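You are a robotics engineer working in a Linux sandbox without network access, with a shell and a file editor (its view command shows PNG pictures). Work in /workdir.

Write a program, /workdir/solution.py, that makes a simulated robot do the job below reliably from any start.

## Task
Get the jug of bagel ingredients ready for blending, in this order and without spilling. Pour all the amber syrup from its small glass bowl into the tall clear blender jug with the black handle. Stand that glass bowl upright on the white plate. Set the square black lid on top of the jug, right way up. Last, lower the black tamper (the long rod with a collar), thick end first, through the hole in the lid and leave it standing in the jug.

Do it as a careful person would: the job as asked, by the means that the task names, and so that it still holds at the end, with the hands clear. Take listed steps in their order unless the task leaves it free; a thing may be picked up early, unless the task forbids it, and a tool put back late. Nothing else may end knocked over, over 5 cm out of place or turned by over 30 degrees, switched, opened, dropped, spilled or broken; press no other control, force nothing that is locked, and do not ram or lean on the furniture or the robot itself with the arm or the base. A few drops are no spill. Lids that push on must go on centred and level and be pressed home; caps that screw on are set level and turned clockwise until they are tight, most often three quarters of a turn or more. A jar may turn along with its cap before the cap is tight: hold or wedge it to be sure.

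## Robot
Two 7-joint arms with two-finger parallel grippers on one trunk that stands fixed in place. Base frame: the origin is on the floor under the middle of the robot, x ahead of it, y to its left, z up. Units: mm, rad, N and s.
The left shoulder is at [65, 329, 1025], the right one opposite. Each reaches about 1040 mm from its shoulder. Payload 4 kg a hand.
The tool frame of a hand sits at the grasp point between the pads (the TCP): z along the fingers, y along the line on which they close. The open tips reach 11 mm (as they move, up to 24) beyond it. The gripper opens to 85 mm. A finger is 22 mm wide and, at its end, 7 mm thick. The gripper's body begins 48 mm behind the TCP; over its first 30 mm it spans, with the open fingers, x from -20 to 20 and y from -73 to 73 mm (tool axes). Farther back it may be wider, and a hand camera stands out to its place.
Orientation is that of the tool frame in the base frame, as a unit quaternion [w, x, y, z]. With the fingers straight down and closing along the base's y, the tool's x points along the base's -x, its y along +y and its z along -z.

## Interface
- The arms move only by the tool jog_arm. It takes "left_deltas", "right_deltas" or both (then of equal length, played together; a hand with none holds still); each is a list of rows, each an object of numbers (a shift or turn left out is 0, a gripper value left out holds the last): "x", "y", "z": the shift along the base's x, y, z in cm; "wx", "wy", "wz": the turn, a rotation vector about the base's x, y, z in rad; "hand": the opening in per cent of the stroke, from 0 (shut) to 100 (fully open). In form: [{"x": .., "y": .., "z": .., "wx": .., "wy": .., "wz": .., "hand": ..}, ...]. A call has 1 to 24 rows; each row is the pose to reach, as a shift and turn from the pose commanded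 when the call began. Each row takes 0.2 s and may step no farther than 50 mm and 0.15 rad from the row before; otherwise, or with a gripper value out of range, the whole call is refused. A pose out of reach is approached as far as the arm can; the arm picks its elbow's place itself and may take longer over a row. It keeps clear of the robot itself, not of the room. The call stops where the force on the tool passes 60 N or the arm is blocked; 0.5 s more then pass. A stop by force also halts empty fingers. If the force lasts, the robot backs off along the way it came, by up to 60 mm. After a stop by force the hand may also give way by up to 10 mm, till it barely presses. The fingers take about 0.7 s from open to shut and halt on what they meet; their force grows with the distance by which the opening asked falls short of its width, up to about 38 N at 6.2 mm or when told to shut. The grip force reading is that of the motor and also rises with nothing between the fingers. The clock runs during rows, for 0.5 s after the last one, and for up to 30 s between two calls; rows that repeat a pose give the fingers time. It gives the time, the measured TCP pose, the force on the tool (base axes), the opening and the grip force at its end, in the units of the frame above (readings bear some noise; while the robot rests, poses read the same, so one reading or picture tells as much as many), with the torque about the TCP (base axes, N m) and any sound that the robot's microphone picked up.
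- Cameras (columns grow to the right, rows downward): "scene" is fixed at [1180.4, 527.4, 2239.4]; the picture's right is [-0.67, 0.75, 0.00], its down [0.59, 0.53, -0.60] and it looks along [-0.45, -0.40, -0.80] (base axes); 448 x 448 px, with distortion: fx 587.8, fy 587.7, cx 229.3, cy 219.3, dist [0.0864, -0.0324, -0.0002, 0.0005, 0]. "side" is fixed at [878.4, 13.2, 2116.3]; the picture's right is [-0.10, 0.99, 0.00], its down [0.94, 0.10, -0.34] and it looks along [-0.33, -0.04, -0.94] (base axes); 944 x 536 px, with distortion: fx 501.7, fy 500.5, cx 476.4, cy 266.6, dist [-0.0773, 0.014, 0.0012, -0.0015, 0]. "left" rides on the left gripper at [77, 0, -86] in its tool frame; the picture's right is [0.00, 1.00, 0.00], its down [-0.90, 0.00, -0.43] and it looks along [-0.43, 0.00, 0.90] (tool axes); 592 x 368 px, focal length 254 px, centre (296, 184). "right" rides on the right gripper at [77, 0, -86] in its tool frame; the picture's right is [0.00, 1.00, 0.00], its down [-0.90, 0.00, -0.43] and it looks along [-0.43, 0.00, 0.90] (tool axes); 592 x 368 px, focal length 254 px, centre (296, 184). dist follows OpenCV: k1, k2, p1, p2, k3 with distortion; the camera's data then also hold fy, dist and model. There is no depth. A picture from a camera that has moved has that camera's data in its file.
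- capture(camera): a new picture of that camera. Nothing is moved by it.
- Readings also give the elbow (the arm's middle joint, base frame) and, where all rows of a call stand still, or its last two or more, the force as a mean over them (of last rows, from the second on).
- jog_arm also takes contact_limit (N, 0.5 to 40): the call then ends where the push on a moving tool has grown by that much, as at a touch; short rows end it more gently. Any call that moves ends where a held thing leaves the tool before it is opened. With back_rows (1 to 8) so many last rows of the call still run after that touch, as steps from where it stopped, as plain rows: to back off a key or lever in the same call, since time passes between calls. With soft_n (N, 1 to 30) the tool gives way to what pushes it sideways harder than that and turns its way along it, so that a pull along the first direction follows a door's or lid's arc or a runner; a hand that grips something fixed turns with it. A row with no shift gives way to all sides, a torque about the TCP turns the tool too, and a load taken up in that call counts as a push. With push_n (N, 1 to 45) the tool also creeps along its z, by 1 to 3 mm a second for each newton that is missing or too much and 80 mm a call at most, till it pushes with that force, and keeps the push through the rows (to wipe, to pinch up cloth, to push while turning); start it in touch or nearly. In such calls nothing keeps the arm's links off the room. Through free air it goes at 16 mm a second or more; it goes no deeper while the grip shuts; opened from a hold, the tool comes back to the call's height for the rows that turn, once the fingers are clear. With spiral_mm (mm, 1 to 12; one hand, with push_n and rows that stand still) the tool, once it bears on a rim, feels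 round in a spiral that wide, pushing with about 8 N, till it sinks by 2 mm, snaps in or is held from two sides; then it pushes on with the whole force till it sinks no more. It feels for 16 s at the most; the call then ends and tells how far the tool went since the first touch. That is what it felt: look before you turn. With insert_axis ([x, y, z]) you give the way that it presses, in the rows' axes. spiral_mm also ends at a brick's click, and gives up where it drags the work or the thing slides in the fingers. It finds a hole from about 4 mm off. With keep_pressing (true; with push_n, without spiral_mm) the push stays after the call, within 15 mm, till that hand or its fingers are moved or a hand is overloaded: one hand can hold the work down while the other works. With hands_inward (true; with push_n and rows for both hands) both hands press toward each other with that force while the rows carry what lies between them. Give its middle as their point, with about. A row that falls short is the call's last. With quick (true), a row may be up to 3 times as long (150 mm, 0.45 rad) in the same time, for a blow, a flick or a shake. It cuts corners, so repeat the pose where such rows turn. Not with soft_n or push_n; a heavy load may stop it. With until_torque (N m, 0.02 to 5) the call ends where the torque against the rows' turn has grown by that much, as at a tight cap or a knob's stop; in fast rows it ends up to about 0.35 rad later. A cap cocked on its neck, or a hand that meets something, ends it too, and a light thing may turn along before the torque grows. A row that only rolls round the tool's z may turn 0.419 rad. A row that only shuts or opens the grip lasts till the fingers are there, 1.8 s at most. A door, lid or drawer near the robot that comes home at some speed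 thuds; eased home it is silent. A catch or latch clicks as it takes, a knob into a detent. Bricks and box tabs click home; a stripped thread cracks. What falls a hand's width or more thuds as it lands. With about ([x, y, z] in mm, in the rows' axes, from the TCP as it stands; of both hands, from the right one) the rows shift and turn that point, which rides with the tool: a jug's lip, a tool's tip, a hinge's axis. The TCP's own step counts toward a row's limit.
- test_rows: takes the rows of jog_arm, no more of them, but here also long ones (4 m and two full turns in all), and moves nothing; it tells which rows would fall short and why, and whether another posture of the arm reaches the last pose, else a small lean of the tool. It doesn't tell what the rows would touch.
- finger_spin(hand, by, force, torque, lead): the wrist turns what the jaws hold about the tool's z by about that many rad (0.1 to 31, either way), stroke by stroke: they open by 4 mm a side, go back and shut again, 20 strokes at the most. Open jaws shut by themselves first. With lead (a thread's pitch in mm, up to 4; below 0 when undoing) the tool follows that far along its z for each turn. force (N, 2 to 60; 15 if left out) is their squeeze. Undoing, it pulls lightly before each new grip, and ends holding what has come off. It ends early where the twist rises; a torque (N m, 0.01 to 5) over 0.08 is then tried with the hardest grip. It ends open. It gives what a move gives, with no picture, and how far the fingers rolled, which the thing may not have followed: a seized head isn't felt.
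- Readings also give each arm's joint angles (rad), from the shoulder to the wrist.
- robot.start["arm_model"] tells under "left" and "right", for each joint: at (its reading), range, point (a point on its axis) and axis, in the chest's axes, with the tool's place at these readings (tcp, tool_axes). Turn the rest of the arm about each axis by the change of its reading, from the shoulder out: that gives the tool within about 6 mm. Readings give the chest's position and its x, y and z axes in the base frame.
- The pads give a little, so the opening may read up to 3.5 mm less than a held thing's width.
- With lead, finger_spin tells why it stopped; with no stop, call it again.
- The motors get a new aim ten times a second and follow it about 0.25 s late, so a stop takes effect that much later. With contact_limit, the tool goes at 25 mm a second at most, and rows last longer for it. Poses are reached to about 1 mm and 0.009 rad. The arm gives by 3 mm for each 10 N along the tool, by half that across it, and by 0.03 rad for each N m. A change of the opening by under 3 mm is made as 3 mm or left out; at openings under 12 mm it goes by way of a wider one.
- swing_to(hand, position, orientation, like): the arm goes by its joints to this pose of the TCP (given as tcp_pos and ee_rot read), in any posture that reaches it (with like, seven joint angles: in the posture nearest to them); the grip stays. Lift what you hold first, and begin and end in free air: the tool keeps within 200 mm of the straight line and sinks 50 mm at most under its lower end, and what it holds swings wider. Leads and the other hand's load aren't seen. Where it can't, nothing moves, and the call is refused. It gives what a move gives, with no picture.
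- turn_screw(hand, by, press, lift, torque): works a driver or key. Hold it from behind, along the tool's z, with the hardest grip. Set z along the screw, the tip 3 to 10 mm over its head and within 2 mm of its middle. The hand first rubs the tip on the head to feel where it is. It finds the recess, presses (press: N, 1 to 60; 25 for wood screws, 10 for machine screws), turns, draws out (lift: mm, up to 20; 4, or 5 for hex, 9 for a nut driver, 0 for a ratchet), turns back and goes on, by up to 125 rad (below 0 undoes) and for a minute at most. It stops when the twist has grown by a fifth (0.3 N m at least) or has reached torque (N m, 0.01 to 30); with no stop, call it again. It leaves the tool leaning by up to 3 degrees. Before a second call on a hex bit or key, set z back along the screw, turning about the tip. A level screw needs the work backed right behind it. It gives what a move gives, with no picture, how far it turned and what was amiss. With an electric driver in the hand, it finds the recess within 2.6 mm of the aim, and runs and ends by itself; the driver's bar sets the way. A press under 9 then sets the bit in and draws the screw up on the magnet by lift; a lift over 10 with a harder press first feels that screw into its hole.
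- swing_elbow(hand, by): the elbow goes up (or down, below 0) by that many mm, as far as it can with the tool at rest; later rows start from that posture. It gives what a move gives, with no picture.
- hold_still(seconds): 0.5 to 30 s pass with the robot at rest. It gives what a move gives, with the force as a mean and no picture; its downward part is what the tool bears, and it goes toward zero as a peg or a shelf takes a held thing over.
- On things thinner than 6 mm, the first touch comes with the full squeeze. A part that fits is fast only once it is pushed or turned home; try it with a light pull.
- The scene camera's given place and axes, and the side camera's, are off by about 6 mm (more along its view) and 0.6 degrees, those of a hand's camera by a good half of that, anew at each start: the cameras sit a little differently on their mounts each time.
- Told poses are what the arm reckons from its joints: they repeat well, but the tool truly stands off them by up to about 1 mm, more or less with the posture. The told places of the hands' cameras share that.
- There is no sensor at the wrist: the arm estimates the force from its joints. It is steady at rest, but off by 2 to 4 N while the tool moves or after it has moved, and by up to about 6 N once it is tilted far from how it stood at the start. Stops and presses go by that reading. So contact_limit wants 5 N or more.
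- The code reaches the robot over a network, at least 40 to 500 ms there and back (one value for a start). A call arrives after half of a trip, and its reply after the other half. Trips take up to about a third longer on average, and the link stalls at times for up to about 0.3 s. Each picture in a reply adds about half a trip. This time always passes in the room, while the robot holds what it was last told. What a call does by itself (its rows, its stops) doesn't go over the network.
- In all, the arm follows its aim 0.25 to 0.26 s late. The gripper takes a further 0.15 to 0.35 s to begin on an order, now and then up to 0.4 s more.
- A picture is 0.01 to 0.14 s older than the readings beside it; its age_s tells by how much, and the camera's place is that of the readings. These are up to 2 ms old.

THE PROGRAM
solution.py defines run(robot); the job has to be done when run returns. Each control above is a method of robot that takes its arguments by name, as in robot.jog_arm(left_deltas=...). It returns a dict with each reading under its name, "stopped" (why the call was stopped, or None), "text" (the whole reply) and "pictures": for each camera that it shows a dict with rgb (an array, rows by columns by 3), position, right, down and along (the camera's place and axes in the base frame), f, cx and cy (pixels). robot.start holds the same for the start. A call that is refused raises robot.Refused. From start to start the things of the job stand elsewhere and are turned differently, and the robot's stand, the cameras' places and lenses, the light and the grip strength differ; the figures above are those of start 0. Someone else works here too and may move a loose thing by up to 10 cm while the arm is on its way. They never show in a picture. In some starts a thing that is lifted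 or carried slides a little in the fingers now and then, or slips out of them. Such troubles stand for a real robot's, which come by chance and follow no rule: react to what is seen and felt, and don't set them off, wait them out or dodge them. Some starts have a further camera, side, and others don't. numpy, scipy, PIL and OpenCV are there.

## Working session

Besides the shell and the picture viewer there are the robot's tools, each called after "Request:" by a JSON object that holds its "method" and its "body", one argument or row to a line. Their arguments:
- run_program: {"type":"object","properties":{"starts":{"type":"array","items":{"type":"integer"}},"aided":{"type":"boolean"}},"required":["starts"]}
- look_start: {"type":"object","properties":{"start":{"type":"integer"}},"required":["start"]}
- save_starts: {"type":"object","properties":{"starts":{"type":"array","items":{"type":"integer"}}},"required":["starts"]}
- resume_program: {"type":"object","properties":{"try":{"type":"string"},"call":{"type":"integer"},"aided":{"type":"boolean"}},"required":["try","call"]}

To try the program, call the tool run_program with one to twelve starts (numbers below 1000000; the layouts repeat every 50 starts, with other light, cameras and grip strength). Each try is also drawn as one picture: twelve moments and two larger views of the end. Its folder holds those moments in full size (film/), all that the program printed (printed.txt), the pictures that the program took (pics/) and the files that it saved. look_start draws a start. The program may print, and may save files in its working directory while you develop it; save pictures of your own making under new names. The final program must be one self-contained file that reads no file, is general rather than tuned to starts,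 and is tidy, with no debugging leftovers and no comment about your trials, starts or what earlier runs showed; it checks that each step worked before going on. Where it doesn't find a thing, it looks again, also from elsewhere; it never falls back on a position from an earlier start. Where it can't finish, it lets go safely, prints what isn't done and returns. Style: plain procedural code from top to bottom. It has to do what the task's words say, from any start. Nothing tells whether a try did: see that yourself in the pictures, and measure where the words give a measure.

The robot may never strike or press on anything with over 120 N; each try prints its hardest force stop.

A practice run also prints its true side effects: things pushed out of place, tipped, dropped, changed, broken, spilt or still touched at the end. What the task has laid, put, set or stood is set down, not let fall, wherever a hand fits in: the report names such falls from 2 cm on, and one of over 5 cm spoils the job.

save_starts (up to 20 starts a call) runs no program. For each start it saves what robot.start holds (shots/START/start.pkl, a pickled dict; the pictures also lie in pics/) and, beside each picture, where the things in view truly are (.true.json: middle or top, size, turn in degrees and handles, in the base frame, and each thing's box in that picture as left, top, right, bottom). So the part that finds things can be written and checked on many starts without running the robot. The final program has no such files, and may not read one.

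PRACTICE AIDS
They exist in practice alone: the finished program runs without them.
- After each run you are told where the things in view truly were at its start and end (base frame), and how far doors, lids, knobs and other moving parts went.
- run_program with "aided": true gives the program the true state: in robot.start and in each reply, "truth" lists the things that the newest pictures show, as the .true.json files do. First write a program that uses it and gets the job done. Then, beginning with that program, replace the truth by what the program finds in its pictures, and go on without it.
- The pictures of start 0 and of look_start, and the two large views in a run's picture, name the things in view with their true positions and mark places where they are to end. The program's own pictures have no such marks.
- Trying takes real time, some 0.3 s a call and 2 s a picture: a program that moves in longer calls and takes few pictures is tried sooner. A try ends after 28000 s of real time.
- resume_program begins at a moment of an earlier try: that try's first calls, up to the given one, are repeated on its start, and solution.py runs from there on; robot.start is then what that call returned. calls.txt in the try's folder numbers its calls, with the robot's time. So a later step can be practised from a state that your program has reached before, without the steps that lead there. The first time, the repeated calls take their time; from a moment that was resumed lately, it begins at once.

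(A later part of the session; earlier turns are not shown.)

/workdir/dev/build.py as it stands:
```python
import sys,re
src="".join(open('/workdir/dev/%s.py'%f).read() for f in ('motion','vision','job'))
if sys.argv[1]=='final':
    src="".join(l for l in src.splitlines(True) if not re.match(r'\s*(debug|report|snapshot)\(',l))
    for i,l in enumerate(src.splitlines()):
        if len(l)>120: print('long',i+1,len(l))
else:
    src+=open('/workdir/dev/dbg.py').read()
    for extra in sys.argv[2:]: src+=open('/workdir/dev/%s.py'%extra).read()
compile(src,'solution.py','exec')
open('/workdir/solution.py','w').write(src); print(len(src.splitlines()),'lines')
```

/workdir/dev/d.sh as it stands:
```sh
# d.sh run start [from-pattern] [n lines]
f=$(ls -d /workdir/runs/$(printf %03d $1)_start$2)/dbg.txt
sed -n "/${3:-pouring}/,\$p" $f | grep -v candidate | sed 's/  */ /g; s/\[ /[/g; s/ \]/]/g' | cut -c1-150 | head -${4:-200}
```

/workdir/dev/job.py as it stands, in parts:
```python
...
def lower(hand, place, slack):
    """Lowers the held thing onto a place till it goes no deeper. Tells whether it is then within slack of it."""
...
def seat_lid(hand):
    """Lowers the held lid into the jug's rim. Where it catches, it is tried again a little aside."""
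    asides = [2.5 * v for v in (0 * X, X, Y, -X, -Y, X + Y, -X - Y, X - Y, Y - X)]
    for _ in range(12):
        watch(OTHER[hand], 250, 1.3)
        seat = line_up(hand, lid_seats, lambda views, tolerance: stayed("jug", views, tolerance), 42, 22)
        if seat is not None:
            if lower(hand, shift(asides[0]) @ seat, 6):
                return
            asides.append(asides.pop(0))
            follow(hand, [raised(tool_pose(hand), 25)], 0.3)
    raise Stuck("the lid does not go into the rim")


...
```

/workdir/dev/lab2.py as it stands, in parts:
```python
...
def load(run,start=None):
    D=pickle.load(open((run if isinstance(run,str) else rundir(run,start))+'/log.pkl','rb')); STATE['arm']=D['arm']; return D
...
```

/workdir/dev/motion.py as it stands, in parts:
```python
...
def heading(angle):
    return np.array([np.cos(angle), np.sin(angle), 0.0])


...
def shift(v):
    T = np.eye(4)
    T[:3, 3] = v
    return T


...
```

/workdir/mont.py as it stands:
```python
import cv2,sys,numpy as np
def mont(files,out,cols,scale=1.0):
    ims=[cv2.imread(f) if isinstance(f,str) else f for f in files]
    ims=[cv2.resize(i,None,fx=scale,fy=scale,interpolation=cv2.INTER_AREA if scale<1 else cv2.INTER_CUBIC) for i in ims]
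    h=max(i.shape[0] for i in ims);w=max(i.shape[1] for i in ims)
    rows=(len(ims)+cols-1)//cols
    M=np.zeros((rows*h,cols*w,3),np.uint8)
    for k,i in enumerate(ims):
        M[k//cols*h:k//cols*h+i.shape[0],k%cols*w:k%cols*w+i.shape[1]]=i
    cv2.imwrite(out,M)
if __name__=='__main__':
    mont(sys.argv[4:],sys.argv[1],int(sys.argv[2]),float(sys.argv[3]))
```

Request:
{"method": "run_program", "body": {
  "starts": [137,138,139,150,151,152,153,154,155,156,157,177]
}}

```text
start 137: the program ran to its end; ended at 275 s after 111 calls; force stops 0; side effects: none; picture: runs/033_start137/film.png
truly, at the start (base frame, mm): glass syrup bowl middle [632.0, 257.0, 935.0], turned 72.0 degrees; blender jug middle [575.0, -95.0, 1055.0], turned 152.0 degrees; side plate middle [830.0, 70.0, 920.0], turned -90.0 degrees; blender lid middle [598.0, -374.0, 942.0], turned -38.0 degrees; blender tamper middle [805.0, -307.0, 944.0], turned -142.0 degrees
truly, at the end (base frame, mm): glass syrup bowl middle [832.0, 70.0, 941.0], turned 102.0 degrees; blender jug middle [576.0, -95.0, 1055.0], turned 152.0 degrees; side plate middle [830.0, 70.0, 920.0], turned -90.0 degrees; blender lid middle [548.0, -104.0, 1212.0], turned -29.0 degrees; blender tamper middle [550.0, -103.0, 1201.0], turned 17.0 degrees
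truly, parts that move: baking unit top drawer slides from 0 (shut) to 380 (open) mm: 0 at the start, 0 to 0 on the way, 0 at the end; kitchen scale tare button slides from 0 (shut) to 2 (open) mm: -0 at the start, -0 to -0 on the way, -0 at the end
Done.

start 138: the program ran to its end; ended at 282 s after 107 calls; force stops 0; side effects: none; picture: runs/033_start138/film.png
truly, at the start (base frame, mm): glass syrup bowl middle [691.0, 316.0, 935.0], turned 133.0 degrees; blender jug middle [604.0, -53.0, 1055.0], turned -158.0 degrees; side plate middle [830.0, 70.0, 920.0], turned -90.0 degrees; blender lid middle [590.0, -399.0, 942.0], turned 139.0 degrees; blender tamper middle [805.0, -307.0, 944.0], turned -142.0 degrees
truly, at the end (base frame, mm): glass syrup bowl middle [830.0, 67.0, 941.0], turned 128.0 degrees; blender jug middle [604.0, -54.0, 1055.0], turned -158.0 degrees; side plate middle [830.0, 70.0, 920.0], turned -90.0 degrees; blender lid middle [595.0, -74.0, 1212.0], turned -159.0 degrees; blender tamper middle [593.0, -78.0, 1201.0], turned -24.0 degrees
truly, parts that move: baking unit top drawer slides from 0 (shut) to 380 (open) mm: 0 at the start, 0 to 0 on the way, 0 at the end; kitchen scale tare button slides from 0 (shut) to 2 (open) mm: -0 at the start, -0 to -0 on the way, -0 at the end
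Done.

start 139: the program ran to its end; ended at 288 s after 156 calls; force stops 0; side effects: none; picture: runs/033_start139/film.png
truly, at the start (base frame, mm): glass syrup bowl middle [467.0, 252.0, 935.0], turned 121.0 degrees; blender jug middle [562.0, 2.0, 1055.0], turned 0.0 degrees; side plate middle [730.0, 220.0, 920.0], turned -90.0 degrees; blender lid middle [485.0, -324.0, 942.0], turned -36.0 degrees; blender tamper middle [705.0, -157.0, 944.0], turned -142.0 degrees; kitchen scale tare button middle [674.0, -575.0, 929.0], slid to -0.0 (shut 0.0, open 2.0)
truly, at the end (base frame, mm): glass syrup bowl middle [732.0, 217.0, 941.0], turned 143.0 degrees; blender jug middle [562.0, 2.0, 1055.0], turned 0.0 degrees; side plate middle [730.0, 220.0, 920.0], turned -90.0 degrees; blender lid middle [578.0, 17.0, 1212.0], turned -1.0 degrees; blender tamper middle [579.0, 17.0, 1201.0], turned 7.0 degrees
truly, parts that move: kitchen scale tare button slides from 0 (shut) to 2 (open) mm: -0 at the start, -0 to -0 on the way, -0 at the end; baking unit top drawer slides from 0 (shut) to 380 (open) mm: 0 at the start, 0 to 0 on the way, 0 at the end
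Done.

start 150: the program ran to its end; ended at 239 s after 106 calls; force stops 0; side effects: none; picture: runs/033_start150/film.png
truly, at the start (base frame, mm): glass syrup bowl middle [618.0, 162.0, 935.0], turned 173.0 degrees; blender jug middle [601.0, -29.0, 1055.0], turned 143.0 degrees; side plate middle [830.0, 170.0, 920.0], turned -90.0 degrees; blender lid middle [675.0, -261.0, 942.0], turned -91.0 degrees; blender tamper middle [805.0, -207.0, 944.0], turned -142.0 degrees
truly, at the end (base frame, mm): glass syrup bowl middle [833.0, 170.0, 941.0], turned -131.0 degrees; blender jug middle [601.0, -29.0, 1055.0], turned 143.0 degrees; side plate middle [830.0, 170.0, 920.0], turned -90.0 degrees; blender lid middle [575.0, -30.0, 1214.0], turned -128.0 degrees; blender tamper middle [576.0, -29.0, 1204.0], turned -31.0 degrees
truly, parts that move: baking unit top drawer slides from 0 (shut) to 380 (open) mm: 0 at the start, 0 to 0 on the way, 0 at the end; kitchen scale tare button slides from 0 (shut) to 2 (open) mm: -0 at the start, -0 to -0 on the way, -0 at the end
Done.

start 151: the program ran to its end; ended at 235 s after 108 calls; force stops 0; side effects: none; picture: runs/033_start151/film.png
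truly, at the start (base frame, mm): glass syrup bowl middle [728.0, 382.0, 935.0], turned 35.0 degrees; blender jug middle [569.0, -37.0, 1055.0], turned -97.0 degrees; side plate middle [830.0, 170.0, 920.0], turned -90.0 degrees; blender lid middle [598.0, -366.0, 942.0], turned -53.0 degrees; blender tamper middle [805.0, -207.0, 944.0], turned -142.0 degrees
truly, at the end (base frame, mm): glass syrup bowl middle [832.0, 168.0, 941.0], turned 2.0 degrees; blender jug middle [570.0, -37.0, 1055.0], turned -97.0 degrees; side plate middle [830.0, 170.0, 920.0], turned -90.0 degrees; blender lid middle [584.0, -60.0, 1212.0], turned -7.0 degrees; blender tamper middle [585.0, -58.0, 1201.0], turned -22.0 degrees
truly, parts that move: baking unit top drawer slides from 0 (shut) to 380 (open) mm: 0 at the start, 0 to 0 on the way, 0 at the end; kitchen scale tare button slides from 0 (shut) to 2 (open) mm: -0 at the start, -0 to -0 on the way, -0 at the end
Done.

start 152: the program ran to its end; ended at 233 s after 106 calls; force stops 0; side effects: none; picture: runs/033_start152/film.png
truly, at the start (base frame, mm): glass syrup bowl middle [607.0, 295.0, 935.0], turned 151.0 degrees; blender jug middle [581.0, -22.0, 1055.0], turned -170.0 degrees; side plate middle [830.0, 170.0, 920.0], turned -90.0 degrees; blender lid middle [587.0, -289.0, 942.0], turned 62.0 degrees; blender tamper middle [805.0, -207.0, 944.0], turned -142.0 degrees
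truly, at the end (base frame, mm): glass syrup bowl middle [831.0, 168.0, 941.0], turned 137.0 degrees; blender jug middle [581.0, -22.0, 1055.0], turned -170.0 degrees; side plate middle [830.0, 170.0, 920.0], turned -90.0 degrees; blender lid middle [565.0, -46.0, 1212.0], turned 9.0 degrees; blender tamper middle [568.0, -47.0, 1201.0], turned -38.0 degrees
truly, parts that move: baking unit top drawer slides from 0 (shut) to 380 (open) mm: 0 at the start, 0 to 0 on the way, 0 at the end; kitchen scale tare button slides from 0 (shut) to 2 (open) mm: -0 at the start, -0 to -0 on the way, -0 at the end; bowl cupboard drawer slides from 0 (shut) to 380 (open) mm: 0 at the start, 0 to 0 on the way, 0 at the end
Done.

start 153: the program ran to its end; ended at 269 s after 108 calls; force stops 0; side effects: none; picture: runs/033_start153/film.png
truly, at the start (base frame, mm): glass syrup bowl middle [651.0, 424.0, 935.0], turned -120.0 degrees; blender jug middle [609.0, -27.0, 1055.0], turned 173.0 degrees; side plate middle [830.0, 170.0, 920.0], turned -90.0 degrees; blender lid middle [585.0, -334.0, 942.0], turned 163.0 degrees; blender tamper middle [805.0, -207.0, 944.0], turned -142.0 degrees
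truly, at the end (base frame, mm): glass syrup bowl middle [831.0, 168.0, 941.0], turned -119.0 degrees; blender jug middle [609.0, -28.0, 1055.0], turned 173.0 degrees; side plate middle [830.0, 170.0, 920.0], turned -90.0 degrees; blender lid middle [591.0, -41.0, 1212.0], turned 172.0 degrees; blender tamper middle [589.0, -44.0, 1202.0], turned -17.0 degrees
truly, parts that move: baking unit top drawer slides from 0 (shut) to 380 (open) mm: 0 at the start, 0 to 0 on the way, 0 at the end; bowl cupboard drawer slides from 0 (shut) to 380 (open) mm: 0 at the start, 0 to 0 on the way, 0 at the end; kitchen scale tare button slides from 0 (shut) to 2 (open) mm: -0 at the start, -0 to -0 on the way, -0 at the end
Done.

start 154: the program ran to its end; ended at 254 s after 115 calls; force stops 0; side effects: none; picture: runs/033_start154/film.png
truly, at the start (base frame, mm): glass syrup bowl middle [635.0, 231.0, 935.0], turned 126.0 degrees; blender jug middle [588.0, 14.0, 1055.0], turned 90.0 degrees; side plate middle [830.0, 270.0, 920.0], turned -90.0 degrees; blender lid middle [606.0, -288.0, 942.0], turned 112.0 degrees; blender tamper middle [805.0, -107.0, 944.0], turned -142.0 degrees
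truly, at the end (base frame, mm): glass syrup bowl middle [832.0, 268.0, 941.0], turned 122.0 degrees; blender jug middle [588.0, 14.0, 1055.0], turned 90.0 degrees; side plate middle [830.0, 270.0, 920.0], turned -90.0 degrees; blender lid middle [571.0, 35.0, 1212.0], turned 180.0 degrees; blender tamper middle [570.0, 31.0, 1202.0], turned -26.0 degrees
truly, parts that move: kitchen scale tare button slides from 0 (shut) to 2 (open) mm: -0 at the start, -0 to -0 on the way, -0 at the end; baking unit top drawer slides from 0 (shut) to 380 (open) mm: 0 at the start, 0 to 0 on the way, 0 at the end
Done.

start 155: the program ran to its end; ended at 269 s after 114 calls; force stops 0; side effects: none; picture: runs/033_start155/film.png
truly, at the start (base frame, mm): glass syrup bowl middle [536.0, 267.0, 935.0], turned -83.0 degrees; blender jug middle [573.0, -111.0, 1055.0], turned 89.0 degrees; side plate middle [830.0, 70.0, 920.0], turned -90.0 degrees; blender lid middle [556.0, -458.0, 942.0], turned -14.0 degrees; blender tamper middle [805.0, -307.0, 944.0], turned -142.0 degrees
truly, at the end (base frame, mm): glass syrup bowl middle [833.0, 70.0, 941.0], turned -49.0 degrees; blender jug middle [573.0, -111.0, 1055.0], turned 89.0 degrees; side plate middle [830.0, 70.0, 920.0], turned -90.0 degrees; blender lid middle [553.0, -96.0, 1212.0], turned -1.0 degrees; blender tamper middle [556.0, -95.0, 1201.0], turned -24.0 degrees
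truly, parts that move: baking unit top drawer slides from 0 (shut) to 380 (open) mm: 0 at the start, 0 to 0 on the way, 0 at the end; bowl cupboard drawer slides from 0 (shut) to 380 (open) mm: 0 at the start, 0 to 0 on the way, 0 at the end; kitchen scale tare button slides from 0 (shut) to 2 (open) mm: -0 at the start, -0 to -0 on the way, -0 at the end
Done.

start 156: the program ran to its end; ended at 277 s after 129 calls; force stops 0; side effects: none; picture: runs/033_start156/film.png
truly, at the start (base frame, mm): glass syrup bowl middle [536.0, 256.0, 935.0], turned 147.0 degrees; blender jug middle [589.0, 90.0, 1055.0], turned 178.0 degrees; side plate middle [780.0, 320.0, 920.0], turned -90.0 degrees; blender lid middle [544.0, -199.0, 942.0], turned 169.0 degrees; blender tamper middle [755.0, -57.0, 944.0], turned -142.0 degrees; kitchen scale tare button middle [724.0, -475.0, 929.0], slid to -0.0 (shut 0.0, open 2.0)
truly, at the end (base frame, mm): glass syrup bowl middle [782.0, 318.0, 941.0], turned 166.0 degrees; blender jug middle [588.0, 90.0, 1055.0], turned 179.0 degrees; side plate middle [780.0, 320.0, 920.0], turned -90.0 degrees; blender lid middle [567.0, 74.0, 1214.0], turned -92.0 degrees; blender tamper middle [567.0, 74.0, 1204.0], turned -6.0 degrees
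truly, parts that move: kitchen scale tare button slides from 0 (shut) to 2 (open) mm: -0 at the start, -0 to -0 on the way, -0 at the end
Setback in setting the lid on the jug: the right arm finds no clear way.
Done.

start 157: the program ran to its end; ended at 246 s after 110 calls; force stops 0; side effects: none; picture: runs/033_start157/film.png
truly, at the start (base frame, mm): glass syrup bowl middle [571.0, 343.0, 935.0], turned -139.0 degrees; blender jug middle [536.0, -38.0, 1055.0], turned -15.0 degrees; side plate middle [780.0, 220.0, 920.0], turned -90.0 degrees; blender lid middle [530.0, -253.0, 942.0], turned 91.0 degrees; blender tamper middle [755.0, -157.0, 944.0], turned -142.0 degrees
truly, at the end (base frame, mm): glass syrup bowl middle [782.0, 218.0, 941.0], turned -150.0 degrees; blender jug middle [536.0, -38.0, 1055.0], turned -15.0 degrees; side plate middle [780.0, 220.0, 920.0], turned -90.0 degrees; blender lid middle [556.0, -27.0, 1211.0], turned -16.0 degrees; blender tamper middle [558.0, -26.0, 1201.0], turned -18.0 degrees
truly, parts that move: kitchen scale tare button slides from 0 (shut) to 2 (open) mm: -0 at the start, -0 to -0 on the way, -0 at the end
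Done.

start 177: the program ran to its end; ended at 254 s after 108 calls; force stops 0; side effects: none; picture: runs/033_start177/film.png
truly, at the start (base frame, mm): glass syrup bowl middle [542.0, 367.0, 935.0], turned 63.0 degrees; blender jug middle [544.0, -33.0, 1055.0], turned 57.0 degrees; side plate middle [780.0, 220.0, 920.0], turned -90.0 degrees; blender lid middle [534.0, -336.0, 942.0], turned -131.0 degrees; blender tamper middle [755.0, -157.0, 944.0], turned -142.0 degrees
truly, at the end (base frame, mm): glass syrup bowl middle [781.0, 218.0, 941.0], turned 53.0 degrees; blender jug middle [544.0, -33.0, 1055.0], turned 57.0 degrees; side plate middle [780.0, 220.0, 920.0], turned -90.0 degrees; blender lid middle [538.0, -6.0, 1216.0], turned -123.0 degrees; blender tamper middle [539.0, -7.0, 1206.0], turned -16.0 degrees
truly, parts that move: kitchen scale tare button slides from 0 (shut) to 2 (open) mm: -0 at the start, -0 to -0 on the way, -0 at the end; baking unit top drawer slides from 0 (shut) to 380 (open) mm: 0 at the start, 0 to 0 on the way, 0 at the end; bowl cupboard drawer slides from 0 (shut) to 380 (open) mm: 0 at the start, 0 to 0 on the way, 0 at the end
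Done.
```

```bash
cd /workdir; tail -14 /tmp/bash_jobs.1000/833b495bf4e4/stdout; head -c 300 solution.py | head -3; wc -l solution.py; grep -c is_other_bowl solution.py; ls -la solution.py runs/033_start137 runs/033_start177 | head -40
```

```text
export OMP_NUM_THREADS=1 OPENBLAS_NUM_THREADS=1; T=/tmp/m$RANDOM; python dev/mock.py "${1:-range(0,160,2)}" > $T 2>&1; paste - - < $T | awk '{n++} /Setback/{s=s" "$1; ns++} !/Done/{f=f" "$1} /margin 0.0/{m++} / -1/{sh++} match($0,/ 10[4-9][0-9]/){p[substr($0,RSTART+3,2)]++} END{print n" cases; setbacks "ns":"s"; failed:"f"; low margin "m"; short "sh; for(k in p) printf " pitch%s:%d",k,p[k]}'
72 Done. 	 8s sim 126 margin 0.00@11:j4 2 2 11 6 3 2 10 1075 6 0 4 -1 4 2 1 1
(plate)120 Setback in setting the lid on the jug: the right arm finds no clear way. Setback in setting the lid on the jug: the right arm finds no clear way. Setback in setting the lid on the
39 Done. 	 8s sim 123 margin 0.00@9:j6 2 2 12 6 3 2 38 1045 13 -1 0 5 3 2 1 2
(bowl)101 Done. 	 9s sim 126 margin 0.00@11:j4 2 2 11 6 3 2 14 1075 6 0 3 -1 6 2 1 2
(lid)111 Done. 	 8s sim 135 margin 0.00@13:j4 2 2 1 1 2 2 1 1 3 2 11 5 3 2 23 1075 6 0 3 -1 4 2 1 2
(tamper)151 Done. 	 13s sim 131 margin 0.01@13:j4 2 2 1 1 2 2 1 1 3 2 10 6 3 3 11 1075 6 0 3 4 2 1 8
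/tmp/o1:79
/tmp/o2:80

real	14m38.234s
user	22m19.421s
sys	0m29.755s
1461 lines
"""Pours the syrup into the blender jug, stands its bowl on the plate, and fits the lid and the tamper.

Things are found by fitting their outlines to the pictures of the hand cameras. One hand works while
1461 solution.py
2
-rw-r--r-- 1 agent agent 67271 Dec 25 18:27 solution.py

runs/033_start137:
total 27708
drwxr-xr-x   4 agent agent     4096 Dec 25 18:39 .
drwxr-xr-x 178 agent agent     4096 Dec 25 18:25 ..
-rw-r--r--   1 agent agent     2086 Jan  1  1970 calls.txt
-rw-r--r--   1 agent agent     5315 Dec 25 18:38 dbg.txt
drwxr-xr-x   2 agent agent     4096 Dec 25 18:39 film
-rw-r--r--   1 agent agent  1385631 Jan  1  1970 film.png
-rw-r--r--   1 agent agent 26879796 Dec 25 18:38 log.pkl
drwxr-xr-x   2 agent agent     4096 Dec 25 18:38 pics
-rw-r--r--   1 agent agent        6 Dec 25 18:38 printed.txt
-rw-r--r--   1 agent agent    66286 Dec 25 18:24 solution.py

runs/033_start177:
total 27740
drwxr-xr-x   4 agent agent     4096 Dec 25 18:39 .
drwxr-xr-x 178 agent agent     4096 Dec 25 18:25 ..
-rw-r--r--   1 agent agent     2029 Jan  1  1970 calls.txt
-rw-r--r--   1 agent agent     5179 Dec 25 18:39 dbg.txt
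drwxr-xr-x   2 agent agent     4096 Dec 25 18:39 film
-rw-r--r--   1 agent agent  1420633 Jan  1  1970 film.png
-rw-r--r--   1 agent agent 26878505 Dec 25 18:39 log.pkl
drwxr-xr-x   2 agent agent     4096 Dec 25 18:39 pics
-rw-r--r--   1 agent agent        6 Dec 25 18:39 printed.txt
-rw-r--r--   1 agent agent    66286 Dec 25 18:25 solution.py
```

```bash
cd /workdir; bash dev/d.sh 33 139 "setting the lid" 200 | grep -v "travel left\|short\|>> jog" | cut -c1-110 | head -90; echo; bash dev/d.sh 33 156 "setting the lid" 50; echo;  bash dev/d.sh 33 177 "setting the lid" 26
```

```text
 138.0 #53 == setting the lid on the jug
 140.8 #54 travel right 9 39.0 2 12 [420.18 -329.82 1062.95]
 146.5 #56 lid [484. -323. 942.] 0.96 [22] 
 148.3 #58 lid [492. -324. 942.] 0.07 [23] 
 148.3 #58 lid [496. -370. 942.] 0.96 [23] 
 150.3 #59 travel right 10 13.6 2 12 [418.89 -368.52 1057.99]
 152.8 #61 lid [496. -370. 942.] 0.14 [24] 
 152.8 #61 lid [501. -399. 942.] 0.96 [24] 
 152.8 #61 travel right 10 13.0 4 12 [423.82 -397.9 1057.99]
 156.7 #63 lid [501. -399. 942.] 0.92 [25] 
 158.5 #65 lid [501. -399. 942.] 0.98 [26] 
 164.3 #68 gripped lid 27.6 27.1
 166.3 #70 lid [502. -399. 1001.] 0.89 [27] 
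 166.3 #71 jug [562. 3. 1055.] 0.95 [28] 
 166.3 #71 travel right 1 7.1 1 4 [576.49 -23.18 1285.12]
 171.9 #74 lid [579. 21. 1258.] 0.98 [29, 30] 
 171.9 #74 jug [562. 3. 1055.] 0.94 [29, 30] 
 171.9 #74 off [-1.11 0.48 42.19] [1.13 -0.74 0.46]
 174.3 #77 lid [580. 21. 1238.] 0.95 [31, 32] 
 174.3 #77 jug [562. 3. 1055.] 0.93 [31, 32] 
 174.3 #77 off [-0.2 0.26 22.45] [-0.21 0.3 -0.1]
 179.3 #80 lowered 7.46 [-0.5, -1.1, 2.0]
 182.0 #82 lowered 7.07 [-1.0, -1.3, 3.1]
 183.4 #84 jug [562. 3. 1055.] 0.95 [33] 
 183.4 #84 travel right 1 11.6 1 4 [577.84 -22.24 1284.29]
 186.1 #87 lid [579. 21. 1258.] 0.96 [34, 35] 
 186.1 #87 jug [562. 3. 1055.] 0.94 [34, 35] 
 186.1 #87 off [-0.75 0.34 42.24] [-0.2 -0. -0.03]
 187.8 #90 lid [580. 20. 1238.] 0.96 [36, 37] 
 187.8 #90 jug [562. 3. 1055.] 0.94 [36, 37] 
 187.8 #90 off [0.29 -0.87 21.65] [-0.38 -0.04 -0.1]
 192.5 #93 lowered 14.46 [-0.2, -0.3, 2.6]
 195.5 #95 lowered 12.92 [0.9, -1.2, 1.9]
 196.9 #97 jug [562. 3. 1055.] 0.93 [38] 
 196.9 #97 travel right 1 8.4 1 4 [578.1 -22.46 1283.76]
 199.6 #100 lid [580. 22. 1257.] 0.96 [39, 40] 
 199.6 #100 jug [562. 3. 1055.] 0.93 [39, 40] 
 199.6 #100 off [0.12 1.56 41.5] [0.96 -0.62 0.36]
 201.5 #103 lid [580. 20. 1239.] 0.97 [41, 42] 
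 201.5 #103 jug [562. 3. 1055.] 0.93 [41, 42] 
 201.5 #103 off [0.48 -0.7 22.83] [-0.36 -0.14 -0.51]
 206.1 #106 lowered 15.23 [-1.1, -3.8, 3.1]
 208.9 #108 lowered 14.93 [-2.8, -2.0, 3.5]
 210.3 #110 jug [562. 3. 1055.] 0.94 [43] 
 210.3 #110 travel right 1 7.7 1 4 [578.3 -22.63 1283.6]
 213.1 #113 lid [579. 21. 1259.] 0.97 [44, 45] 
 213.1 #113 jug [562. 3. 1055.] 0.92 [44, 45] 
 213.1 #113 off [-0.79 0.37 43.02] [-0.32 0.11 -0.06]
 215.1 #116 lid [581. 20. 1237.] 0.96 [46, 47] 
 215.1 #116 jug [562. 3. 1055.] 0.93 [46, 47] 
 215.1 #116 off [0.46 -0.55 21.09] [0.45 0.48 0.3]
 220.5 #119 lowered 2.48 [-0.3, -3.5, 0.6]
 223.3 #121 lowered 1.16 [0.7, -1.0, 2.4]
 227.3 #125 lid [577. 18. 1211.] 0.95 [48, 49] 
 227.3 #125 lid seat [-1.32 -1.98 -5.07] [2.67 -2.49 0.03]
 227.3 #125 == lowering the tamper through the lid
 229.2 #126 travel right 2 2.7 4 8 [663.35 -244.87 1054.24]
 233.3 #128 tamper [705. -155. 944.] 0.96 [50] 
 235.1 #130 tamper [705. -155. 944.] 0.99 [51] 
 241.1 #133 gripped tamper 28.3 28.9
 243.1 #135 tamper [713. -158. 1002.] 0.95 [52] 
 244.8 #136 travel right 33 2.5 26 36 [639.06 -399.6 1383.17]
 252.4 #139 tamper [642. -402. 1307.] 0.78 [53] 
 252.4 #140 lid [578. 16. 1211.] 0.78 [54] 
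 252.4 #140 travel right 2 2.3 5 5 [576.49 15.2 1505.74]
 258.4 #143 tamper [576. 16. 1438.] 0.83 [55, 56] 
 258.4 #143 lid [578. 16. 1211.] 0.78 [55, 56] 
 258.4 #143 off [0.26 2.78 47.67] [0.88 -0.43 0.27]
 261.0 #146 tamper [577. 16. 1402.] 0.85 [57, 58] 
 261.0 #146 lid [578. 16. 1211.] 0.78 [57, 58] 
 261.0 #146 off [-0.44 -0.31 11.85] [-0.25 0.34 -0.09]
 274.4 #150 lowered 1.06 [2.4, 0.9, 1.7]
 280.4 #154 tamper [578. 14. 1199.] 0.65 [59, 60] 
 280.4 #154 tamper seat [-0.89 -2.16 -0.37] 2.01
 280.4 #154 == drawing the hands well back
 284.1 #155 travel right 2 1.8 10 12 [340. -520. 1380.]
 288.1 #156 end, cpu 41

 140.1 #50 == setting the lid on the jug
 140.1 #50 travel left 6 1.4 7 8 [526.29 326.37 1268.12]
 143.1 #51 travel right 11 28.9 3 12 [458.86 -226.53 1050.99]
 148.6 #53 lid [544. -198. 942.] 0.84 [20] 
 150.4 #55 lid [544. -199. 942.] 0.92 [21] 
 156.5 #58 gripped lid 25.5 45.1
 158.6 #60 lid [545. -198. 998.] 1.00 [22] 
 158.6 #61 jug [587. 90. 1055.] 0.93 [23] 
 158.6 #61 travel right 3 118.0 0 4 [564.43 29.5 1291.17]
 158.6 #61 SLIP or setback the right arm finds no clear way
 158.6 #61 travel right 9 8.6 7 16 [550.23 -241.44 1025.17]
 162.5 #63 lid [543. -198. 991.] 1.00 [24] 
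 170.4 #66 >> jog_arm ['stopped in row 13 (rig: the force on the tool changed by as much as']
 171.6 #67 short right stopped in row 13 [5.81 -0.08 -7.28]
 171.6 #67 lowered 1.13 [0.6, -1.7, 0.5]
 176.4 #69 == setting the lid on the jug
 176.4 #69 travel right 2 16.6 4 12 [458.78 -173.25 1052.61]
 180.1 #71 lid [543. -198. 943.] 0.97 [25] 
 182.0 #73 lid [543. -198. 943.] 0.98 [26] 
 188.2 #76 gripped lid 25.5 45.2
 190.3 #78 lid [544. -198. 998.] 1.00 [27] 
 190.3 #79 jug [587. 89. 1055.] 0.93 [28] 
 190.3 #79 travel right 0 8.7 1 4 [524.91 71.58 1292.59]
 196.1 #82 lid [569. 74. 1254.] 0.90 [29, 30] 
 196.1 #82 jug [587. 89. 1055.] 0.93 [29, 30] 
 196.1 #82 off [1.95 -0.71 38.04] [-0.17 -0.41 -0.16]
 198.2 #85 lid [568. 72. 1236.] 0.98 [31, 32] 
 198.2 #85 jug [587. 90. 1055.] 0.93 [31, 32] 
 198.2 #85 off [1.12 0.25 20.52] [0.29 -2.81 0.09]
 200.5 #88 lid [568. 72. 1238.] 0.98 [33, 34] 
 200.5 #88 jug [587. 89. 1055.] 0.93 [33, 34] 
 200.5 #88 off [-0.09 0.42 22.11] [0.25 -0.21 0.23]
 205.0 #90 >> jog_arm ['stopped in row 13 (rig: the force on the tool changed by as much as']
 206.2 #91 short right stopped in row 13 [6.63 -0.62 -8.41]
 206.2 #91 lowered 2.22 [-1.0, 0.1, -1.1]
 207.9 #92 >> jog_arm ['stopped in row 6 (righ: the force on the tool changed by as much as']
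 209.2 #93 short right stopped in row 6 ( [5.29 0.32 -6.8]
 209.2 #93 lowered 0.86 [0.6, 1.5, 0.2]
 213.4 #97 lid [566. 73. 1216.] 0.97 [35, 36] 
 213.4 #97 lid seat [0.36 1.88 0.47] [-0.96 -0.31 0.82]
 213.4 #97 == lowering the tamper through the lid
 213.4 #97 travel left 6 1.3 7 8 [522.14 342.44 1304.81]
 215.5 #98 travel right 2 4.8 3 8 [716.32 -145.07 1054.24]
 222.5 #101 tamper [755. -55. 944.] 0.90 [37] 
 224.3 #103 tamper [755. -55. 944.] 0.87 [38] 
 230.6 #106 gripped tamper 28.7 44.8
 232.6 #108 tamper [757. -57. 1003.] 1.00 [39] 
 234.6 #109 travel right 27 1.6 36 36 [640.23 -300. 1383.26]
 242.2 #112 tamper [642. -303. 1310.] 0.77 [40] 
 242.2 #113 lid [566. 73. 1216.] 0.65 [41] 

 146.0 #50 == setting the lid on the jug
 146.0 #50 travel left 6 1.2 7 8 [496.27 244.37 1268.12]
 149.2 #51 travel right 2 10.9 6 12 [451.1 -367.57 1050.99]
 153.3 #53 lid [535. -337. 942.] 0.88 [20] 
 155.3 #55 lid [535. -337. 942.] 0.98 [21] 
 161.6 #58 gripped lid 28.1 26.6
 163.7 #60 lid [536. -338. 1002.] 1.00 [22] 
 163.7 #61 jug [544. -31. 1055.] 0.86 [23] 
 163.7 #61 travel right 1 7.0 1 4 [500.29 14.2 1286.48]
 172.3 #65 lid [540. -8. 1257.] 0.99 [24, 25] 
 172.3 #65 jug [544. -31. 1055.] 0.84 [24, 25] 
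 172.3 #65 off [0.44 -1.45 41.3] [0.04 -0.97 0.]
 175.4 #68 lid [538. -7. 1239.] 0.95 [26, 27] 
 175.4 #68 jug [545. -31. 1055.] 0.73 [26, 27] 
 175.4 #68 off [-1.17 1.18 22.66] [-0.37 0.49 -0.49]
 180.3 #70 >> jog_arm ['stopped in row 13 (rig: the force on the tool changed by as much as']
 181.6 #71 short right stopped in row 13 [7.62 -0.91 -7.46]
 181.6 #71 lowered 3.37 [-2.4, 7.4, 3.2]
 183.5 #72 >> jog_arm ['stopped in row 6 (righ: the force on the tool changed by as much as']
 184.8 #73 short right stopped in row 6 ( [6.56 0.27 -7.66]
 184.8 #73 lowered 2.4 [-2.7, 7.0, 3.0]
 188.9 #77 lid [538. -6. 1217.] 0.95 [28, 29] 
 188.9 #77 lid seat [0.01 0.71 1.46] [-0.95 -0.75 0.34]
 188.9 #77 == lowering the tamper through the lid
 188.9 #77 travel left 6 0.8 6 8 [493.17 263.04 1304.81]
 191.4 #78 travel right 2 3.2 3 8 [716.78 -247.8 1054.24]
```

```bash
cd /workdir; cat > dev/t38.py <<'E'
exec(open('/workdir/dev/lab2.py').read())
for d in sorted(glob.glob('/workdir/runs/0*_start*')):
    if not os.path.exists(d+'/log.pkl') or not 15<=int(os.path.basename(d)[:3])<=23: continue
    D=load(d)
    t=D['log'][-1].get('truth') or {}
    if 'lid' in t and t['lid']['centre'][2]>1150:
        j=t['jug']; l=t['lid']
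        a=np.radians(j['yaw']-135); o=np.array(j['centre'][:2])-25*np.array([np.cos(a),np.sin(a)])
        off=np.array(l['centre'][:2])-o
        loc=np.array([[np.cos(a),np.sin(a)],[-np.sin(a),np.cos(a)]])@off
        print(os.path.basename(d),l['centre'][2],l['tilt'],'dyaw',(l['yaw']-j['yaw']+45)%360-45,'off in jug',loc.round(1),t['tamper']['centre'][2],t['tamper']['tilt'],[k for k in l if k not in('centre','tilt','yaw','name','size','box')])
E
python dev/t38.py; python - <<'E'
import json,glob
f=sorted(glob.glob('/workdir/shots/0/pics/*scene.true.json'))
print(open(f[0]).read()[:2500] if f else glob.glob('/workdir/shots/*')[:3])
E
```

```text
017_start0 1214.0 1 dyaw 89.0 off in jug [-0.9  2.6] 1204.0 1 ['foot_top_z']
017_start2 1214.0 1 dyaw 179.0 off in jug [-3.8 -0.7] 1203.0 1 ['foot_top_z']
017_start3 1212.0 3 dyaw -1.0 off in jug [2.8 0.8] 1201.0 3 ['foot_top_z']
017_start4 1212.0 2 dyaw 90.0 off in jug [-1.2  3.5] 1202.0 2 ['foot_top_z']
017_start6 1212.0 3 dyaw -1.0 off in jug [2.3 0.6] 1201.0 3 ['foot_top_z']
018_start10 1211.0 3 dyaw 89.0 off in jug [-1.2  3.1] 1201.0 3 ['foot_top_z']
018_start11 1212.0 3 dyaw -1.0 off in jug [2.2 0.4] 1201.0 3 ['foot_top_z']
018_start12 1212.0 3 dyaw 0.0 off in jug [2.6 1.5] 1201.0 3 ['foot_top_z']
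018_start13 1211.0 3 dyaw 89.0 off in jug [-2.  3.] 1201.0 3 ['foot_top_z']
018_start14 1212.0 3 dyaw -1.0 off in jug [3.2 0.4] 1201.0 3 ['foot_top_z']
018_start15 1213.0 2 dyaw 269.0 off in jug [ 0.7 -3.1] 1202.0 2 ['foot_top_z']
018_start16 1211.0 3 dyaw 269.0 off in jug [ 0.9 -2.7] 1201.0 3 ['foot_top_z']
018_start17 1212.0 3 dyaw 179.0 off in jug [-4.1 -0.5] 1201.0 3 ['foot_top_z']
018_start18 1212.0 3 dyaw 89.0 off in jug [-1.7  3.2] 1201.0 3 ['foot_top_z']
018_start19 1212.0 3 dyaw 89.0 off in jug [-1.2  3.5] 1201.0 3 ['foot_top_z']
018_start20 1212.0 3 dyaw 269.0 off in jug [ 0.2 -3.5] 1201.0 3 ['foot_top_z']
018_start9 1212.0 3 dyaw 179.0 off in jug [-3.8 -0.2] 1201.0 3 ['foot_top_z']
019_start21 1212.0 3 dyaw 269.0 off in jug [ 0.1 -2.9] 1201.0 3 ['foot_top_z']
019_start22 1212.0 2 dyaw 269.0 off in jug [ 1.  -3.2] 1202.0 2 ['foot_top_z']
019_start23 1212.0 3 dyaw 0.0 off in jug [3.4 0.1] 1201.0 3 ['foot_top_z']
019_start24 1211.0 3 dyaw 0.0 off in jug [2.4 0.1] 1201.0 3 ['foot_top_z']
019_start25 1212.0 2 dyaw 269.0 off in jug [-0.1 -3. ] 1202.0 2 ['foot_top_z']
019_start26 1212.0 3 dyaw 89.0 off in jug [-0.3  3. ] 1201.0 3 ['foot_top_z']
019_start27 1211.0 3 dyaw 179.0 off in jug [-3.8 -1. ] 1201.0 3 ['foot_top_z']
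019_start28 1212.0 3 dyaw -1.0 off in jug [2.9 1.4] 1201.0 3 ['foot_top_z']
019_start29 1212.0 3 dyaw 269.0 off in jug [-0.2 -3.6] 1201.0 3 ['foot_top_z']
019_start30 1212.0 3 dyaw 269.0 off in jug [ 0.5 -2.9] 1201.0 3 ['foot_top_z']
019_start31 1214.0 1 dyaw 180.0 off in jug [-3.3 -0.6] 1203.0 1 ['foot_top_z']
019_start32 1212.0 3 dyaw -1.0 off in jug [3.  0.6] 1201.0 3 ['foot_top_z']
020_start1 1215.0 0 dyaw -1.0 off in jug [2.2 0.4] 1205.0 0 ['foot_top_z']
020_start33 1212.0 3 dyaw 179.0 off in jug [-3.3 -0.5] 1201.0 3 ['foot_top_z']
020_start34 1211.0 3 dyaw -1.0 off in jug [2.8 0.3] 1201.0 3 ['foot_top_z']
020_start35 1211.0 3 dyaw 90.0 off in jug [-2.5  3.2] 1201.0 3 ['foot_top_z']
020_start37 1212.0 3 dyaw 270.0 off in jug [ 0.1 -3.3] 1201.0 3 ['foot_top_z']
020_start38 1213.0 3 dyaw -1.0 off in jug [2.7 1.4] 1202.0 3 ['foot_top_z']
020_start39 1212.0 3 dyaw -1.0 off in jug [3.1 1.1] 1201.0 3 ['foot_top_z']
020_start5 1211.0 3 dyaw 270.0 off in jug [ 0.3 -4. ] 1201.0 3 ['foot_top_z']
021_start57 1245.0 173 dyaw 179.0 off in jug [-2.7  1.1] 944.0 83 ['foot_top_z']
021_start60 1212.0 3 dyaw 89.0 off in jug [-1.2  3.1] 1201.0 3 ['foot_top_z']
021_start61 1214.0 1 dyaw 0.0 off in jug [ 2.3 -0.6] 1203.0 1 ['foot_top_z']
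021_start62 1212.0 3 dyaw -1.0 off in jug [2.6 1.1] 1201.0 3 ['foot_top_z']
021_start63 1212.0 3 dyaw 89.0 off in jug [-2.  3.] 1201.0 3 ['foot_top_z']
021_start64 1214.0 1 dyaw -1.0 off in jug [2.9 0.2] 1204.0 1 ['foot_top_z']
021_start83 1212.0 3 dyaw 179.0 off in jug [-3.3 -0.5] 1201.0 3 ['foot_top_z']
021_start86 1212.0 3 dyaw 89.0 off in jug [-1.   3.4] 1201.0 3 ['foot_top_z']
021_start87 1212.0 3 dyaw 179.0 off in jug [-4.4 -0.9] 1201.0 3 ['foot_top_z']
022_start4 1212.0 2 dyaw 90.0 off in jug [-1.9  2.8] 994.0 83 ['foot_top_z']
{"time_s": 0.0, "things": [{"name": "glass syrup bowl", "centre": [618.0, 162.0, 935.0], "size": [84.0, 84.0, 50.0], "yaw": 173.0, "tilt": 0, "foot_top_z": [910.0, 960.0], "box": [260, 303, 296, 338]}, {"name": "blender jug", "centre": [601.0, -29.0, 1055.0], "size": [164.0, 164.0, 289.0], "yaw": 143.0, "tilt": 0, "foot_top_z": [910.0, 1199.0], "handles": [[683.0, -18.0, 1080.0]], "box": [195, 171, 263, 293]}, {"name": "side plate", "centre": [830.0, 170.0, 920.0], "size": [200.0, 197.0, 20.0], "yaw": -90.0, "tilt": 0, "foot_top_z": [910.0, 930.0], "box": [177, 348, 265, 434]}, {"name": "blender lid", "centre": [675.0, -261.0, 942.0], "size": [174.0, 128.0, 64.0], "yaw": -91.0, "tilt": 0, "foot_top_z": [910.0, 974.0], "box": [112, 211, 173, 267]}, {"name": "blender tamper", "centre": [805.0, -207.0, 944.0], "size": [80.0, 80.0, 295.0], "yaw": -142.0, "tilt": 83, "foot_top_z": [881.0, 1007.0], "box": [77, 244, 163, 324]}]}
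```

```bash
cd /workdir; python - <<'E'
def sub(f,a,b):
    s=open(f).read(); assert s.count(a)==1,(a,s.count(a)); open(f,'w').write(s.replace(a,b))
sub('dev/job.py','''    asides = [2.5 * v for v in (0 * X, X, Y, -X, -Y, X + Y, -X - Y, X - Y, Y - X)]
''','''    asides = [0 * X] + [3 * heading(angle) for angle in np.radians([60, 240, 15, 195, 105, 285, 150, 330])]
''')
sub('dev/job.py','''lower(hand, shift(asides[0]) @ seat, 6)''','''lower(hand, seat @ shift(asides[0]), 6)''')
E
python dev/build.py dev; cat dev/mock.py | head -120; grep -A1 "^120" /tmp/o1 | cut -c1-900
```

```text
1461 lines
import sys,pickle,glob,json,time
def debug(*a):
    if VERB: print(*a)
    if a[0]=='travel': COSTS.append(a[3])
    if a[0]=='short': COSTS.append(-1)
    if a[:2]==('gripped','lid'): COSTS.append(1000+100*np.arccos(-tool_pose(HELD['hand'])[2,2]))
def report(*a): pass
def snapshot(*a): pass
import os
for f in ('motion','vision','job'):
    _s=open('/workdir/dev/%s.py'%f).read()
    for e in os.environ.get('EDIT','').split(';'):
        if e: _s=_s.replace(*e.split('=>'))
    exec(_s)
ONLY=os.environ.get('ONLY')
if ONLY:
    def nothing(): pass
    def _lid(): WORLD['lid']=lid_seats()[0]
    if ONLY!='bowl': pour_syrup=stand_bowl=nothing
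    if ONLY!='lid': fit_lid=_lid
    if ONLY!='tamper': insert_tamper=nothing
    clear_hands=nothing
np.set_printoptions(precision=2,suppress=True,linewidth=170)
src=open('/workdir/old/lab_v2.py').read(); exec(src[src.index('def truth_poses'):src.index('def shot')])
class Robot:
    class Refused(Exception): pass
    def __init__(s,i):
        s.start=pickle.load(open(f'/workdir/shots/{i}/start.pkl','rb')); s.r={k:v for k,v in s.start.items() if k!='pictures'}; s.r['stopped']=None; s.t=0; s.margin=9
    def hold_still(s,seconds): return dict(s.r)
    def jog_arm(s,contact_limit=None,**a):
        for k,rows in a.items():
            h=k.split('_')[0]; T0=tool_pose(h); q=joints(h)[None]; assert len(rows)<=24; prev=T0
            if contact_limit and HELD: rows=[dict(r,z=max(r['z'],rows[-1]['z']+0.8)) for r in rows]
            for r in rows:
                T=turn([r.get(c,0) for c in('wx','wy','wz')])@T0; T[:3,3]=T0[:3,3]+[10*r.get(c,0) for c in 'xyz']
                assert np.linalg.norm(T[:3,3]-prev[:3,3])<=50 and np.linalg.norm(turn_vector(T@inverse(prev)))<=0.15; prev=T
                q,miss=solve(h,q,T[None],4); s.t+=0.2
                lo,hi=STATE['arm'][h]['range'].T; m=np.minimum(q-lo,hi-q)[0]; s.margin=min(s.margin,m.min()); s.at=(len(COSTS)-6,int(m.argmin()+1)) if m.min()==s.margin else s.at
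                if 'hand' in r: s.r[h+'_finger_gap']=r['hand']*0.85 or 30
            T=forward(h,q)[0][0]; x,y,z,w=Rotation.from_matrix(T[:3,:3]).as_quat()
            s.r.update({h+'_tcp_pos':T[:3,3],h+'_ee_rot':[w,x,y,z],h+'_joint angles':q[0]})
        return dict(s.r)
    def swing_to(s,hand,position,orientation,like):
        T=shift(position); w,x,y,z=orientation; T[:3,:3]=Rotation.from_quat([x,y,z,w]).as_matrix()
        q,_=solve(hand,np.array(like)[None],T[None],12); s.r.update({hand+'_tcp_pos':position,hand+'_ee_rot':orientation,hand+'_joint angles':q[0]}); return dict(s.r)
def look(c): return {}
def make_view(*a): return {}
def remounted(*a): return {}
def fit_mount(v): return np.zeros(6),999
def find(n,v=None): WORLD[n]=TRUE[n]
import os
SLIDE=float(os.environ.get('SLIDE',0)); SEEN={}
def best_fit(n,v,g,frame,spread):
    if spread is GRIPPED:
        SEEN[n]=SEEN.get(n,0)+1
        if SLIDE and SEEN[n]==2:
            T=tool_pose(HELD['hand']); return T@turn(SLIDE*{'bowl':.28,'lid':.1,'tamper':.15}[n]*Y)@shift(4*Z)@HELD['grip'],1.0
    return g[0],1.0
def syrup_left(v): return 0
VERB=len(sys.argv)>3
_plan=plan
def plan(hand,start,q,goals,posts,load=None):
    w,c,qq=_plan(hand,start,q,goals,posts,load)
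    if VERB and c.min()>=100 and len(goals)!=4:
        lo,hi=STATE['arm'][hand]['range'].T; others,orad=arm_balls(OTHER[hand],joints(OTHER[hand])[None])
        print({n:T[:3,3] for n,T in WORLD.items()},start[:3,3])
        for way,goal,cc in zip(w,goals,c):
            p=q[None]; o=[]
            for k,T in enumerate([*way,*goal[1:]]):
                p,miss=solve(hand,p,T[None],4); ce,ra=arm_balls(hand,p,load); m=np.minimum(p-lo,hi-p)[0]
                g=[room_left(ce,ra,posts[j:j+1])[0] for j in range(len(posts))]; b=(np.linalg.norm(ce[:,4:,None]-others[0,4:],axis=-1)-orad[4:]-ra[4:,None]).min()-30
                if miss>4 or min(g)<6 or b<6 or m.min()<0.03: o.append('%d:%s'%(k,'j%d'%(m.argmin()+1) if m.min()<0.03 else 'miss' if miss>4 else 'arm' if b<6 else 'post%d(%.0f)'%(np.argmin(g),min(g))))
            print('  ',round(cc),o[:7])
    return w,c,qq
for i in eval(sys.argv[1]):
    th=[]
    for f in glob.glob(f'/workdir/shots/{i%40}/pics/*.true.json'): th+=json.load(open(f))['things']
    TRUE=truth_poses(th); COSTS=[]; SEEN.clear(); rng=np.random.default_rng(i)
    TRUE['tamper']=shift(apply(TRUE['tamper'],147.5*Z)*[1,1,0]+910*Z)@turn(-1.55*Z)@SHAPES['tamper']['rest']
    TRUE['bowl']=shift(TRUE['bowl'][:3,3])
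    if i>=40:
        TRUE['jug']=TRUE['jug']@turn(rng.uniform(0,7)*Z); TRUE['lid']=TRUE['lid']@turn(rng.uniform(0,7)*Z)
    if i>=80:
        while True:
            n=rng.choice(list(TRUE)); T=shift(rng.uniform(50,100)*heading(rng.uniform(0,7)))@TRUE[n]
            R={'jug':105,'lid':90,'bowl':45,'plate':100,'tamper':60}; c=lambda m,T: apply(T,[0,0,205*(m=='tamper')])[:2]
            if c(n,T)[0]>TRUE['plate'][0,3]-310 and all(np.linalg.norm(c(n,T)-c(m,TRUE[m]))>R[n]+R[m] for m in TRUE if m!=n): break
        TRUE[n]=T; print('(%s)'%n,end='')
    r=Robot(i%40); t=time.time(); print(i,end=' ')
    import io,contextlib; buf=io.StringIO()
    with contextlib.redirect_stdout(sys.stdout if VERB else buf): run(r)
    print(buf.getvalue().replace('\n',' '))
    print('   %.0fs sim %.0f margin %.2f@%s'%(time.time()-t,r.t,r.margin,'%d:j%d'%r.at),' '.join('%.0f'%c for c in COSTS),flush=True)
```

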